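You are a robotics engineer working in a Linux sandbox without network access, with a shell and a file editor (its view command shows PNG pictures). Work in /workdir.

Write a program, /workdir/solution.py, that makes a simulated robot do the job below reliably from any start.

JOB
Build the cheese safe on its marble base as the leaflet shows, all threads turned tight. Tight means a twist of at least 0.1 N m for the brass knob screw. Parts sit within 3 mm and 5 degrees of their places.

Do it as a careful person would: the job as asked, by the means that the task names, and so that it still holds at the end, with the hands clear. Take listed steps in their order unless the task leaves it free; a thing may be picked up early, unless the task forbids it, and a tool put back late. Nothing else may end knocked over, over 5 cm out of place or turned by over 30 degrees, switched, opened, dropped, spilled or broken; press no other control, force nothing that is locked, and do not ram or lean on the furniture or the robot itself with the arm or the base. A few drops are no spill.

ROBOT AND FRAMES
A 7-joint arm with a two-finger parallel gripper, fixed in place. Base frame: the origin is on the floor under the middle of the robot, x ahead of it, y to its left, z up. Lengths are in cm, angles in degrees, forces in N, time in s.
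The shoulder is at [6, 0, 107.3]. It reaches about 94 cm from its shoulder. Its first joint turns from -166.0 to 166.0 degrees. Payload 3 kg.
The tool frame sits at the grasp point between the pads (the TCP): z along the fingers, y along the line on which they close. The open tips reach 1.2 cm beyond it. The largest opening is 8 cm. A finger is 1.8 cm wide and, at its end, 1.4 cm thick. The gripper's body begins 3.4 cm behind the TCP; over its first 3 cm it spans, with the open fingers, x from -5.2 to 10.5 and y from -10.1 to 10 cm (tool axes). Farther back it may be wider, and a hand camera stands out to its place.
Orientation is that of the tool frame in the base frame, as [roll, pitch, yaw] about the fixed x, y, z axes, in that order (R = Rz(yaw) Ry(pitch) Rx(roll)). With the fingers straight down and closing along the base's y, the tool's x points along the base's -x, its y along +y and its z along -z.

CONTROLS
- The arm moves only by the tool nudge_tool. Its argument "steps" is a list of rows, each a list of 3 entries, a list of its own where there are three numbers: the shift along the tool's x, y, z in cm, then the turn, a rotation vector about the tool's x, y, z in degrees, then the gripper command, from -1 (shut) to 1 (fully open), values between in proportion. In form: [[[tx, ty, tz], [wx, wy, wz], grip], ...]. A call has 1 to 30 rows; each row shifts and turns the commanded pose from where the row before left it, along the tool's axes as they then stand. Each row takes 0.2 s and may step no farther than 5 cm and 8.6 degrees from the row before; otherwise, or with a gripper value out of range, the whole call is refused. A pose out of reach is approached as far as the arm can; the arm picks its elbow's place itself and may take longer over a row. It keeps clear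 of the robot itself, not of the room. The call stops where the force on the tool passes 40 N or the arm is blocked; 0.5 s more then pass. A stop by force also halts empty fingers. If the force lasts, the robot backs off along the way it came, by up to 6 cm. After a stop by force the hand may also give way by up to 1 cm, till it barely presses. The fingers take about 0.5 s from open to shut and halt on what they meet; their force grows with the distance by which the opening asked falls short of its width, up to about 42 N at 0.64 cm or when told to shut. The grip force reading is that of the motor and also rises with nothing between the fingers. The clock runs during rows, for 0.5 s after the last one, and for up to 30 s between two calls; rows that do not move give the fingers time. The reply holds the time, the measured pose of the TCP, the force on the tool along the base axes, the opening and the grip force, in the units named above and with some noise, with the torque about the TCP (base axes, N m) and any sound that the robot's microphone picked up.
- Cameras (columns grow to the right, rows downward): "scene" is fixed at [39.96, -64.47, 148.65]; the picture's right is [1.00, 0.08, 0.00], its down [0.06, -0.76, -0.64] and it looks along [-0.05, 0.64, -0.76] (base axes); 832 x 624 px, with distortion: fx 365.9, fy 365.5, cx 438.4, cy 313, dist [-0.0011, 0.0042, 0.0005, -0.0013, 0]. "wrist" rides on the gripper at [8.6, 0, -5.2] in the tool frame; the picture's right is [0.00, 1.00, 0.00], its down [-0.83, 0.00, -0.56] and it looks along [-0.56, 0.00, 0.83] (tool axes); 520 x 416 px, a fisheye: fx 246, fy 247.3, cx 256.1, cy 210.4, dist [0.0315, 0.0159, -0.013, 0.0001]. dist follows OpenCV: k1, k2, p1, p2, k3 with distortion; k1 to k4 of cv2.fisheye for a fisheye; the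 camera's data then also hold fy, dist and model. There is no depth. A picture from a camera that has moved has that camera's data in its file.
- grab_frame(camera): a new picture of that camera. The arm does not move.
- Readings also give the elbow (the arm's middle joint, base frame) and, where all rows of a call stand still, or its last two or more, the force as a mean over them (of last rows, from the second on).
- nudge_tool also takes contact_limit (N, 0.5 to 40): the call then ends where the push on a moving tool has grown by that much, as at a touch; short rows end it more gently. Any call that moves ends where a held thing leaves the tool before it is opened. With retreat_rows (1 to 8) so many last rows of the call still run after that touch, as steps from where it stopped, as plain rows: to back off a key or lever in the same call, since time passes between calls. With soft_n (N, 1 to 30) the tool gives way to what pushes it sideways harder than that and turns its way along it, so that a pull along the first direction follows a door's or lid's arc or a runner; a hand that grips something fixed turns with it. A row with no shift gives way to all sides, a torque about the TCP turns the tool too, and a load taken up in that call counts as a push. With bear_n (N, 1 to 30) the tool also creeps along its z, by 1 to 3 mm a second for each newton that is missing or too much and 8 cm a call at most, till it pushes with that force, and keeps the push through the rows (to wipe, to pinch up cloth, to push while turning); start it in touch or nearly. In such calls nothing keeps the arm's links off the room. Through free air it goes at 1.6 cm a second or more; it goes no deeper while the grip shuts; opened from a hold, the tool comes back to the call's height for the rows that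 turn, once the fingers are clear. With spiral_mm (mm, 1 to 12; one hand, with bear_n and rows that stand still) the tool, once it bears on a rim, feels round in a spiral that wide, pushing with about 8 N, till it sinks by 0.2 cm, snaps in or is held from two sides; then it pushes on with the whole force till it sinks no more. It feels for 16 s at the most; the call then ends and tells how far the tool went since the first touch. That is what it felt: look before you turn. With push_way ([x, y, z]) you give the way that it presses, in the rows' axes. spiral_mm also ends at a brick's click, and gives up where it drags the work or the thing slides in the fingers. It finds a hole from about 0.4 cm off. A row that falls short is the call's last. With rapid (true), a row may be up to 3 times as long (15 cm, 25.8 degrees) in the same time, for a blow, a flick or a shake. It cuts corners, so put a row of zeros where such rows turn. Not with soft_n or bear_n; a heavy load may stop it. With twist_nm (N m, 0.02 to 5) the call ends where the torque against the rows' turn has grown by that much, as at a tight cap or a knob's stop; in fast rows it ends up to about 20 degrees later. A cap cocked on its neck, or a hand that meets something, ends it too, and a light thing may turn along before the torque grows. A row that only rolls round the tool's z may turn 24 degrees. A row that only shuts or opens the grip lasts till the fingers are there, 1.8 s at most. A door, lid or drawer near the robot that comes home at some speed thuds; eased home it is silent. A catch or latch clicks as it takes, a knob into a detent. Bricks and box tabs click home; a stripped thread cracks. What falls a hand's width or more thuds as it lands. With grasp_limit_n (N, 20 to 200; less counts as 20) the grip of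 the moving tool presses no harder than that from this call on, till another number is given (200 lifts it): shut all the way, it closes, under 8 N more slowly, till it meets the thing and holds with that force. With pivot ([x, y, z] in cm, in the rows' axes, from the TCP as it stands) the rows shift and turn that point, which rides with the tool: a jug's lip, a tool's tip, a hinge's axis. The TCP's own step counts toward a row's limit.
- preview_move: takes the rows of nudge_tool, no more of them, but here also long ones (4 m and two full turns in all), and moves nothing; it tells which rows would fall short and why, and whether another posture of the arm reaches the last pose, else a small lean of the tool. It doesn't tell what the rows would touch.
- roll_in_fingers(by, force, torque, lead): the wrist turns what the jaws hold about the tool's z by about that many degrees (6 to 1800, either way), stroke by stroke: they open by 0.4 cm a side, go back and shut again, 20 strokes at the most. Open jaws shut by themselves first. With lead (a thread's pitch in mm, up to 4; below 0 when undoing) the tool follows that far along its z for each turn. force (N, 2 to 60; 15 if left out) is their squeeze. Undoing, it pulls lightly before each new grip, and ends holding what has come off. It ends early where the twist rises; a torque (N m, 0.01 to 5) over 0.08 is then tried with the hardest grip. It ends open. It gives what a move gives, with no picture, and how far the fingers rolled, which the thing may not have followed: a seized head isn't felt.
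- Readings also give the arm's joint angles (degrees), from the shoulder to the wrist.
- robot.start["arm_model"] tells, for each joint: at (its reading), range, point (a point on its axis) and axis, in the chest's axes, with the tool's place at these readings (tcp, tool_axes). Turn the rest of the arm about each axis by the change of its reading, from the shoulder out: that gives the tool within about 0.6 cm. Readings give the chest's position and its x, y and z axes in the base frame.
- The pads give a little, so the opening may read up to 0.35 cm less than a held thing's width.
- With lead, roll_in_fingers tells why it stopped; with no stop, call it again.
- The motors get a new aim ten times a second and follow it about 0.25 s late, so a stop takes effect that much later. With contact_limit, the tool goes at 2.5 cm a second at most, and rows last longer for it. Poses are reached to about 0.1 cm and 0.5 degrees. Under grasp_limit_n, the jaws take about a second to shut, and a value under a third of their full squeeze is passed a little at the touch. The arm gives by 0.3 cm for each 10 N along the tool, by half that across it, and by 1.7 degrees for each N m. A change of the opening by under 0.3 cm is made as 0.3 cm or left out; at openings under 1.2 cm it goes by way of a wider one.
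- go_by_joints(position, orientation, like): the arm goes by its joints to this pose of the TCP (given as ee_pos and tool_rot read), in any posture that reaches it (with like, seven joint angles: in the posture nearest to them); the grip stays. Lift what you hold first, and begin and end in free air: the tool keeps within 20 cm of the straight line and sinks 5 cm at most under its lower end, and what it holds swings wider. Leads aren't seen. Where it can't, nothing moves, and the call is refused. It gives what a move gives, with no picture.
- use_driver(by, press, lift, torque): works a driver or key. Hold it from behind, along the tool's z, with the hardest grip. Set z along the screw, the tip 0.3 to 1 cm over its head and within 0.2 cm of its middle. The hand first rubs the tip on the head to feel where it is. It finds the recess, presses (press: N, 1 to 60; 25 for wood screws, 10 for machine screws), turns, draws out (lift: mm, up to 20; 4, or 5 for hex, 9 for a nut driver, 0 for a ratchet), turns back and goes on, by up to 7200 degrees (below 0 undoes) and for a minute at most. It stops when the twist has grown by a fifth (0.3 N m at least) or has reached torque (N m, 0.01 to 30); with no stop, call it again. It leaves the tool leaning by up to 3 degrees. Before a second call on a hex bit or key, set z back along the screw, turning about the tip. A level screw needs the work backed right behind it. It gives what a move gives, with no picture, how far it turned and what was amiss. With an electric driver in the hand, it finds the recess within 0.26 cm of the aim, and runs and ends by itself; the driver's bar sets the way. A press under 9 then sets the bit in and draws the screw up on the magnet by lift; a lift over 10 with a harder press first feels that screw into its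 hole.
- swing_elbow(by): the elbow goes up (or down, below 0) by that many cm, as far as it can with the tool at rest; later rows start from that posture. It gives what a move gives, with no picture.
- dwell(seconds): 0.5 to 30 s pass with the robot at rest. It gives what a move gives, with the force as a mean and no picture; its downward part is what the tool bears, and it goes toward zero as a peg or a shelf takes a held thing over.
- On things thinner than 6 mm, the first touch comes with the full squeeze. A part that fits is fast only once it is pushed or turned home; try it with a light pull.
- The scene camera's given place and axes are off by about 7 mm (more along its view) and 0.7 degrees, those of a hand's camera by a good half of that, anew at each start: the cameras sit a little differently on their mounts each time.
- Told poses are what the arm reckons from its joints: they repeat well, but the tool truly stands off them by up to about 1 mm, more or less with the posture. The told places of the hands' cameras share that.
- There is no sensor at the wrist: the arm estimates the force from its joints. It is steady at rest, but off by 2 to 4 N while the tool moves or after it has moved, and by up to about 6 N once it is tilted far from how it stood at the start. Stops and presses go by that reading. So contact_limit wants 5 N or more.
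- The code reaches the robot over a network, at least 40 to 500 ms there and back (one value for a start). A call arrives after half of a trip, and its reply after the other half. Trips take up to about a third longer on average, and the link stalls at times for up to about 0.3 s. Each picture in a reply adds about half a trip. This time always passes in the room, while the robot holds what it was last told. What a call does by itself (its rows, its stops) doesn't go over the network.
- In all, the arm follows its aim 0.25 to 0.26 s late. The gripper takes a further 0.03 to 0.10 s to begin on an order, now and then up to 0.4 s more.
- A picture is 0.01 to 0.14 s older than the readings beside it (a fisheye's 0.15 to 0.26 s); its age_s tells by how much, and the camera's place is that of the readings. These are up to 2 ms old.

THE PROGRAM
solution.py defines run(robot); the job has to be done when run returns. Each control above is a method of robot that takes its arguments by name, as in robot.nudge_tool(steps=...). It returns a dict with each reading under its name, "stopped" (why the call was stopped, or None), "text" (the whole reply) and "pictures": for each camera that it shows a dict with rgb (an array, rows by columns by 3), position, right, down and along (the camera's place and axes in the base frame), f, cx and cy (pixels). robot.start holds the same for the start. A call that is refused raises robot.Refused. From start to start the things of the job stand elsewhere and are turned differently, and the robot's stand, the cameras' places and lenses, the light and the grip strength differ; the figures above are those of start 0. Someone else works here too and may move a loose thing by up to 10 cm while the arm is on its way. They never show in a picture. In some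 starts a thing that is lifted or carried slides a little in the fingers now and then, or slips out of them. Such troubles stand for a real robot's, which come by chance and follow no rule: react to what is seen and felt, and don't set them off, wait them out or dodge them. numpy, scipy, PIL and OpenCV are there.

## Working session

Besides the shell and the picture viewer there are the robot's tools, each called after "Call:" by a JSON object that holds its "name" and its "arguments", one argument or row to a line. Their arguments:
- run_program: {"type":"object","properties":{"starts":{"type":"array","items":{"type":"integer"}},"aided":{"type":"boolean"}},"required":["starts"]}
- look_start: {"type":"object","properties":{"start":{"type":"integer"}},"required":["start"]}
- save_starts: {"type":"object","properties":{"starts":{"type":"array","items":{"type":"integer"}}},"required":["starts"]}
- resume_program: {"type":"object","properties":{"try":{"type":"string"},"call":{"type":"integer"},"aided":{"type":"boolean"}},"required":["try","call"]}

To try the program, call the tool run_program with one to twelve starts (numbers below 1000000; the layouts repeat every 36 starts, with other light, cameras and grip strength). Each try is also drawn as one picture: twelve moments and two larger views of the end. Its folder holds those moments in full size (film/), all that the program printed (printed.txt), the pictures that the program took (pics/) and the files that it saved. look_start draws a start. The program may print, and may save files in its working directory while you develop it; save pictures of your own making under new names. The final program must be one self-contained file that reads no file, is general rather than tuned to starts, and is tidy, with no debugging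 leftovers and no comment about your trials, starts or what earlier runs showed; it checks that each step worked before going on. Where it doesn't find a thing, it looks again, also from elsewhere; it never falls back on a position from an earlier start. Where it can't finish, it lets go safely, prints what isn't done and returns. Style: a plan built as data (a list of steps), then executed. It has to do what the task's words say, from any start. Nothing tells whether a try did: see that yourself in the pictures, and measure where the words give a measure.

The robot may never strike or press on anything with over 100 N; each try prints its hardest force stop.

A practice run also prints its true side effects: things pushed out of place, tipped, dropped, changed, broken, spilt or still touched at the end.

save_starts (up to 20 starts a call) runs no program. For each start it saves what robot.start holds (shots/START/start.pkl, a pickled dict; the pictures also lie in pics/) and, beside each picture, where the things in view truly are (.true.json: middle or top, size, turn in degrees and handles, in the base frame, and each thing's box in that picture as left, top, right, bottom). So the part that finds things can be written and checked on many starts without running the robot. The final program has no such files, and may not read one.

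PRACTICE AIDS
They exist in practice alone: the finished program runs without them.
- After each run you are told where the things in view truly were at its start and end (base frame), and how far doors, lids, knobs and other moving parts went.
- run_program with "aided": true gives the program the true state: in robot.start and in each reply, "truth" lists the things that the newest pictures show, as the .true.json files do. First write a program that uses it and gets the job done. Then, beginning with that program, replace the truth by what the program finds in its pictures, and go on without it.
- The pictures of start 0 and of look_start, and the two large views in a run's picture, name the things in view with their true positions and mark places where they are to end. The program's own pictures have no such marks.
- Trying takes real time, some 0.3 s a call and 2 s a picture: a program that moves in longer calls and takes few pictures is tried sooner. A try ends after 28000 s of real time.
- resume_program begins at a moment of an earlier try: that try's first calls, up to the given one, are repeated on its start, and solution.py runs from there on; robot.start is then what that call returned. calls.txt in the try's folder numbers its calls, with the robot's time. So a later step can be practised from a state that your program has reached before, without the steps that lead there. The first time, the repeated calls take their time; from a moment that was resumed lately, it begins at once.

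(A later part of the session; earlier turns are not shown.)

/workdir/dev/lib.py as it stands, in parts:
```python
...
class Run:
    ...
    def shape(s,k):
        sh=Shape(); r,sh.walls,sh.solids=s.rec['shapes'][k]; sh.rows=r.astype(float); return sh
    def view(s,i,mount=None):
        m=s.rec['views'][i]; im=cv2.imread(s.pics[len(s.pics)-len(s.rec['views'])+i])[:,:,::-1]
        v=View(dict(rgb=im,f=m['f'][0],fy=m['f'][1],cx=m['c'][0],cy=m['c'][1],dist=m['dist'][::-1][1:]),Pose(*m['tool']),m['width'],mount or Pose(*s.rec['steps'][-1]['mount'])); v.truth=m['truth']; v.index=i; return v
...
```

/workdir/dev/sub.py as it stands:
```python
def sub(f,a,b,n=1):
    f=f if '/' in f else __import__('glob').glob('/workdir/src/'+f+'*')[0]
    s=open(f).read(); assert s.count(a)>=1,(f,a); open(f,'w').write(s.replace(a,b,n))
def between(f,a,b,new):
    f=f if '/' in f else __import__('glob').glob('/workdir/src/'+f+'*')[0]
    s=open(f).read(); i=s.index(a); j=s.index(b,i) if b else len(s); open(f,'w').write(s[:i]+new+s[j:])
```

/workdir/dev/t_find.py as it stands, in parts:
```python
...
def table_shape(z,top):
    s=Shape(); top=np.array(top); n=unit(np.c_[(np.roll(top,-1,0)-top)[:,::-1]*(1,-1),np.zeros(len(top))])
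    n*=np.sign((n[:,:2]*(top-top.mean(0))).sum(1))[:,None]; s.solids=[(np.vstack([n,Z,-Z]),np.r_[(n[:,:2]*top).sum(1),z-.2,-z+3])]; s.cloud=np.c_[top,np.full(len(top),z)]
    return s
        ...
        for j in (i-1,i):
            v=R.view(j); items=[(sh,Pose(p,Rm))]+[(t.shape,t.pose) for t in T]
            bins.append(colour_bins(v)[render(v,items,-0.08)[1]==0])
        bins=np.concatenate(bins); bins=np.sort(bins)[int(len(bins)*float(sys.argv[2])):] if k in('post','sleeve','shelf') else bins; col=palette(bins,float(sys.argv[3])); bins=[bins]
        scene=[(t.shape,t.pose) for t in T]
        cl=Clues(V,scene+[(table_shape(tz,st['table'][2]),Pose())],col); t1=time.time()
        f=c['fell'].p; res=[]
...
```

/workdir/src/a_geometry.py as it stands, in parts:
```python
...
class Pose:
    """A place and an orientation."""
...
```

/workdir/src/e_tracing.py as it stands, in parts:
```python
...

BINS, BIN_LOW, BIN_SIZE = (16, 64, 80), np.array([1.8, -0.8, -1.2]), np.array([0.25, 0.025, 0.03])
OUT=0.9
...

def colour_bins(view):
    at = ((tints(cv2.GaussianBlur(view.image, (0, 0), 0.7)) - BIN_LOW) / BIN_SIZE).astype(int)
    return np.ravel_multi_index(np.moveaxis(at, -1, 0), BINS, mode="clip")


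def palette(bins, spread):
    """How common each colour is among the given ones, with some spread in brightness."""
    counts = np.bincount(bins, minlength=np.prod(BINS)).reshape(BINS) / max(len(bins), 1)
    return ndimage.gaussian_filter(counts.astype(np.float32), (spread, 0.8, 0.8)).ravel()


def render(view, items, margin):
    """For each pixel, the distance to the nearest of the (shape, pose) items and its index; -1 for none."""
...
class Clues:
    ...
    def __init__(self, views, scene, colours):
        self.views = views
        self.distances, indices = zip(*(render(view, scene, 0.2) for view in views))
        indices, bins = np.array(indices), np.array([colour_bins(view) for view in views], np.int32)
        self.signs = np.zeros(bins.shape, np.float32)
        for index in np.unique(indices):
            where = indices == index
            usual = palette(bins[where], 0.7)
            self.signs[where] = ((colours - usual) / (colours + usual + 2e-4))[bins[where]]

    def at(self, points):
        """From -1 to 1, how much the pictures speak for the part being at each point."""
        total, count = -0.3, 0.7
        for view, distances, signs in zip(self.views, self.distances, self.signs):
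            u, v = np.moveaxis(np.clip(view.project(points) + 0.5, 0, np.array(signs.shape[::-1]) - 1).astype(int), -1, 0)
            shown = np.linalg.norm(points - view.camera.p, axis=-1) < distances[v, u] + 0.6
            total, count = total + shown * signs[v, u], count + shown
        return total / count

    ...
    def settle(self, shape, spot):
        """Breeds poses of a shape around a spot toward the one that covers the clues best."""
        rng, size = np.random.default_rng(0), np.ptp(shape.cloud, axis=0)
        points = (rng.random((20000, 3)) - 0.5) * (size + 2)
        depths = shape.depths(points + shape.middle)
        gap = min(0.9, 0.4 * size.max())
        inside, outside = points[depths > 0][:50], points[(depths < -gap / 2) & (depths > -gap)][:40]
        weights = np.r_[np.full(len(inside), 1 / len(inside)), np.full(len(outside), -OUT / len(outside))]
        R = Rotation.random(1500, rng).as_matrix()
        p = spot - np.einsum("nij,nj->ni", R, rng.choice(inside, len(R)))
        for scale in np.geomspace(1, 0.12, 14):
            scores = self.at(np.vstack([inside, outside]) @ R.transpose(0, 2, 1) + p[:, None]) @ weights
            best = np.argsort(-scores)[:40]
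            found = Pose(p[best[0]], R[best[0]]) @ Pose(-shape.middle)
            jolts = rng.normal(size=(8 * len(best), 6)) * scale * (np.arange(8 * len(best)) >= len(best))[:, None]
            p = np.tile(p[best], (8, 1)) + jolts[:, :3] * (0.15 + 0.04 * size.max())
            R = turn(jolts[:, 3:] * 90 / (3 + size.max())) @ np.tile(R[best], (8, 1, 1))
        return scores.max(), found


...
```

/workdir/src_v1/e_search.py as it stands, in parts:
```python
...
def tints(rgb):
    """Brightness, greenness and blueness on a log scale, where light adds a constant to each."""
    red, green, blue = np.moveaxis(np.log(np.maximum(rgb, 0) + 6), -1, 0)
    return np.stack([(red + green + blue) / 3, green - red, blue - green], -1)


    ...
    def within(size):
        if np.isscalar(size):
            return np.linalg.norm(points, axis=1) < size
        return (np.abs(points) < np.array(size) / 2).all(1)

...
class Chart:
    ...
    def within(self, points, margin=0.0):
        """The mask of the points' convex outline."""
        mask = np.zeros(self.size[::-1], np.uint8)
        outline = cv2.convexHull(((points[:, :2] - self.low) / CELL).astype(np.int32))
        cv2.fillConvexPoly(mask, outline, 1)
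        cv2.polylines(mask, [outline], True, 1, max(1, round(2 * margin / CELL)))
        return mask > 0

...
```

View /workdir/view/found.png

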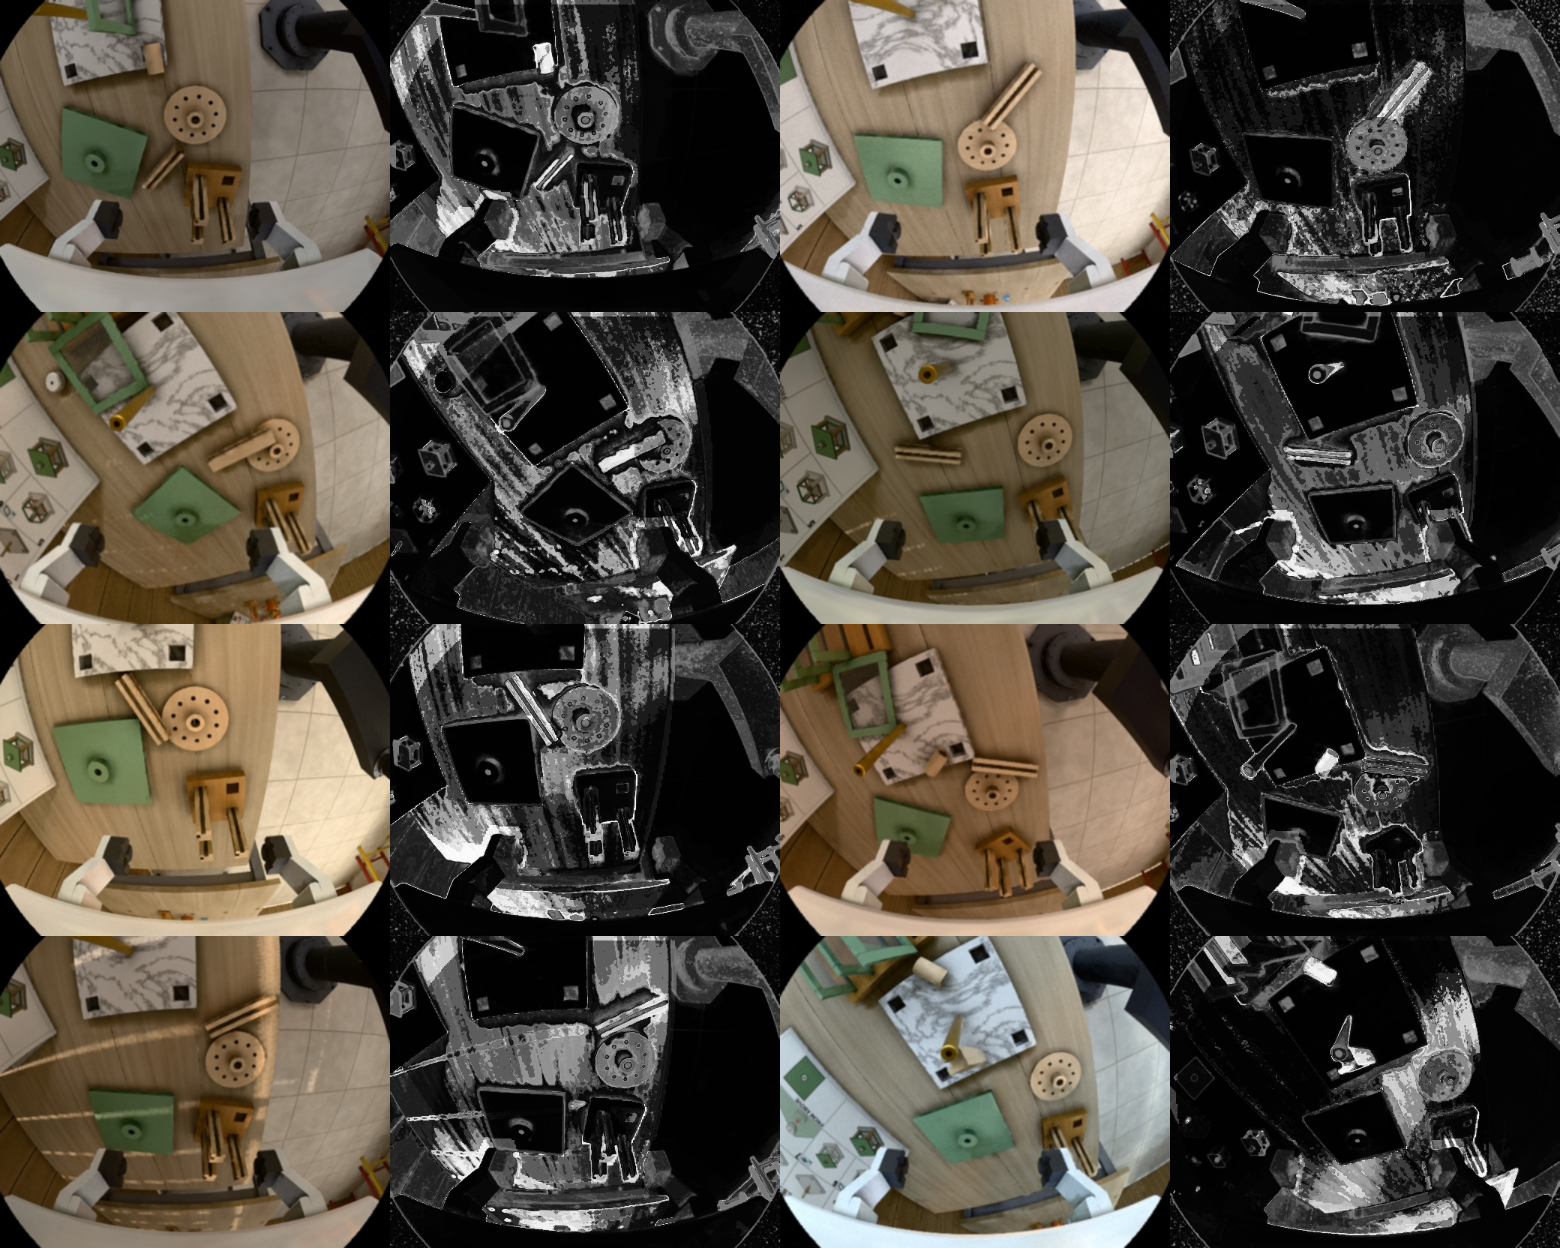

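```bash
cd /workdir; python3 - <<'E'
exec(open('/workdir/dev/sub.py').read())
between('e_tr','def colour_bins','def palette','''def colour_bins(view, on_table):
    """Each pixel's colour relative to that of the table around it, which evens out the light."""
    colours = tints(cv2.GaussianBlur(view.image, (0, 0), 0.7))
    small, weights = colours[::4, ::4], np.float32(on_table[::4, ::4, None])
    trust = weights
    for _ in range(3):
        sums = np.dstack([small * trust, trust])
        sums = cv2.GaussianBlur(sums, (0, 0), 5) + 0.02 * sums.mean((0, 1))
        table = sums[..., :3] / (sums[..., 3:] + 1e-9)
        trust = weights / (1 + (((small - table) / BIN_SIZE) ** 2).sum(-1, keepdims=True) ** 2)
    at = (colours - cv2.resize(np.float32(table), colours.shape[1::-1])) / BIN_SIZE + BIN_OFFSET
    return np.ravel_multi_index(np.moveaxis(at.astype(int), -1, 0), BINS, mode="clip")


''')
between('e_tr','BINS, BIN_LOW','OUT','BINS, BIN_OFFSET, BIN_SIZE = (32, 56, 80), (22, 24, 44), np.float32([0.12, 0.025, 0.035])\n')
sub('e_tr','''        indices, bins = np.array(indices), np.array([colour_bins(view) for view in views], np.int32)''','''        indices = np.array(indices)
        bins = np.array([colour_bins(view, index == 0) for view, index in zip(views, indices)], np.int32)''')
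sub('e_tr','''        weights = np.r_[np.full(len(inside), 1 / len(inside)), np.full(len(outside), -OUT / len(outside))]
''','')
sub('e_tr','''            scores = self.at(np.vstack([inside, outside]) @ R.transpose(0, 2, 1) + p[:, None]) @ weights
''','''            within, without = (self.at(points @ R.transpose(0, 2, 1) + p[:, None]) for points in (inside, outside))
            scores = within.mean(1) - OUT * np.maximum(without, 0).mean(1)
''')
sub('e_tr','total, count = -0.3, 0.7','total, count = -0.7, 0.7')
sub('dev/t_find.py',"items=[(sh,Pose(p,Rm))]+","items=[(table_shape(tz,st['table'][2]),Pose()),(sh,Pose(p,Rm))]+")
sub('dev/t_find.py',"bins.append(colour_bins(v)[render(v,items,-0.08)[1]==0])","ix=render(v,items,-0.08)[1]; bins.append(colour_bins(v,ix==0)[ix==1])")
sub('dev/t_find.py',"scene+[(table_shape(tz,st['table'][2]),Pose())]","[(table_shape(tz,st['table'][2]),Pose())]+scene")
E
python3 dev/t_find.py post 0.7 1.5 -s | cut -c1-120
```

```text
start13 post npx 1515 scores [-0.07, 0.12, 0.15] q0.71 n816 err0 0.66 err [ 0.2  0.3 -0. ] tilt 90/90 t 1.5 1.3 1.0
start16 post npx 1808 scores [-0.02, -0.28, -0.05] q0.65 n818 err0 0.85 err [0.1 1.  0. ] tilt 87/93 t 1.5 1.3 1.1
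start19 post npx 1894 scores [-0.01, 0.0, -0.09] q0.51 n642 err0 0.83 err [-0.3 -0.2  0.4] tilt 86/86 t 1.3 1.0 0.7
start22 post npx 1688 scores [0.13, 0.21, 0.14] q0.82 n807 err0 0.50 err [ 0.1 -0.1  0. ] tilt 90/90 t 1.4 1.2 0.7
start25 post npx 1639 scores [-0.04, 0.14, 0.14] q0.70 n579 err0 0.92 err [ 1.  -0.1 -0. ] tilt 92/92 t 1.3 1.0 0.6
start28 post npx 1600 scores [-0.09, -0.29, -0.11] q0.42 n537 err0 11.72 err [10.3  2.6  4.6] tilt 144/90 t 1.1 0.9 0.6
start3 post npx 1640 scores [-0.22, -0.29, -0.1] q0.45 n862 err0 3.23 err [-1.2 -1.9  2.1] tilt 134/90 t 1.0 0.9 0.6
start8 post npx 1685 scores [0.02, -0.18, 0.08] q0.46 n558 err0 14.11 err [ 9.4 -9.6 -5. ] tilt 49/26 t 1.1 1.0 0.7
```

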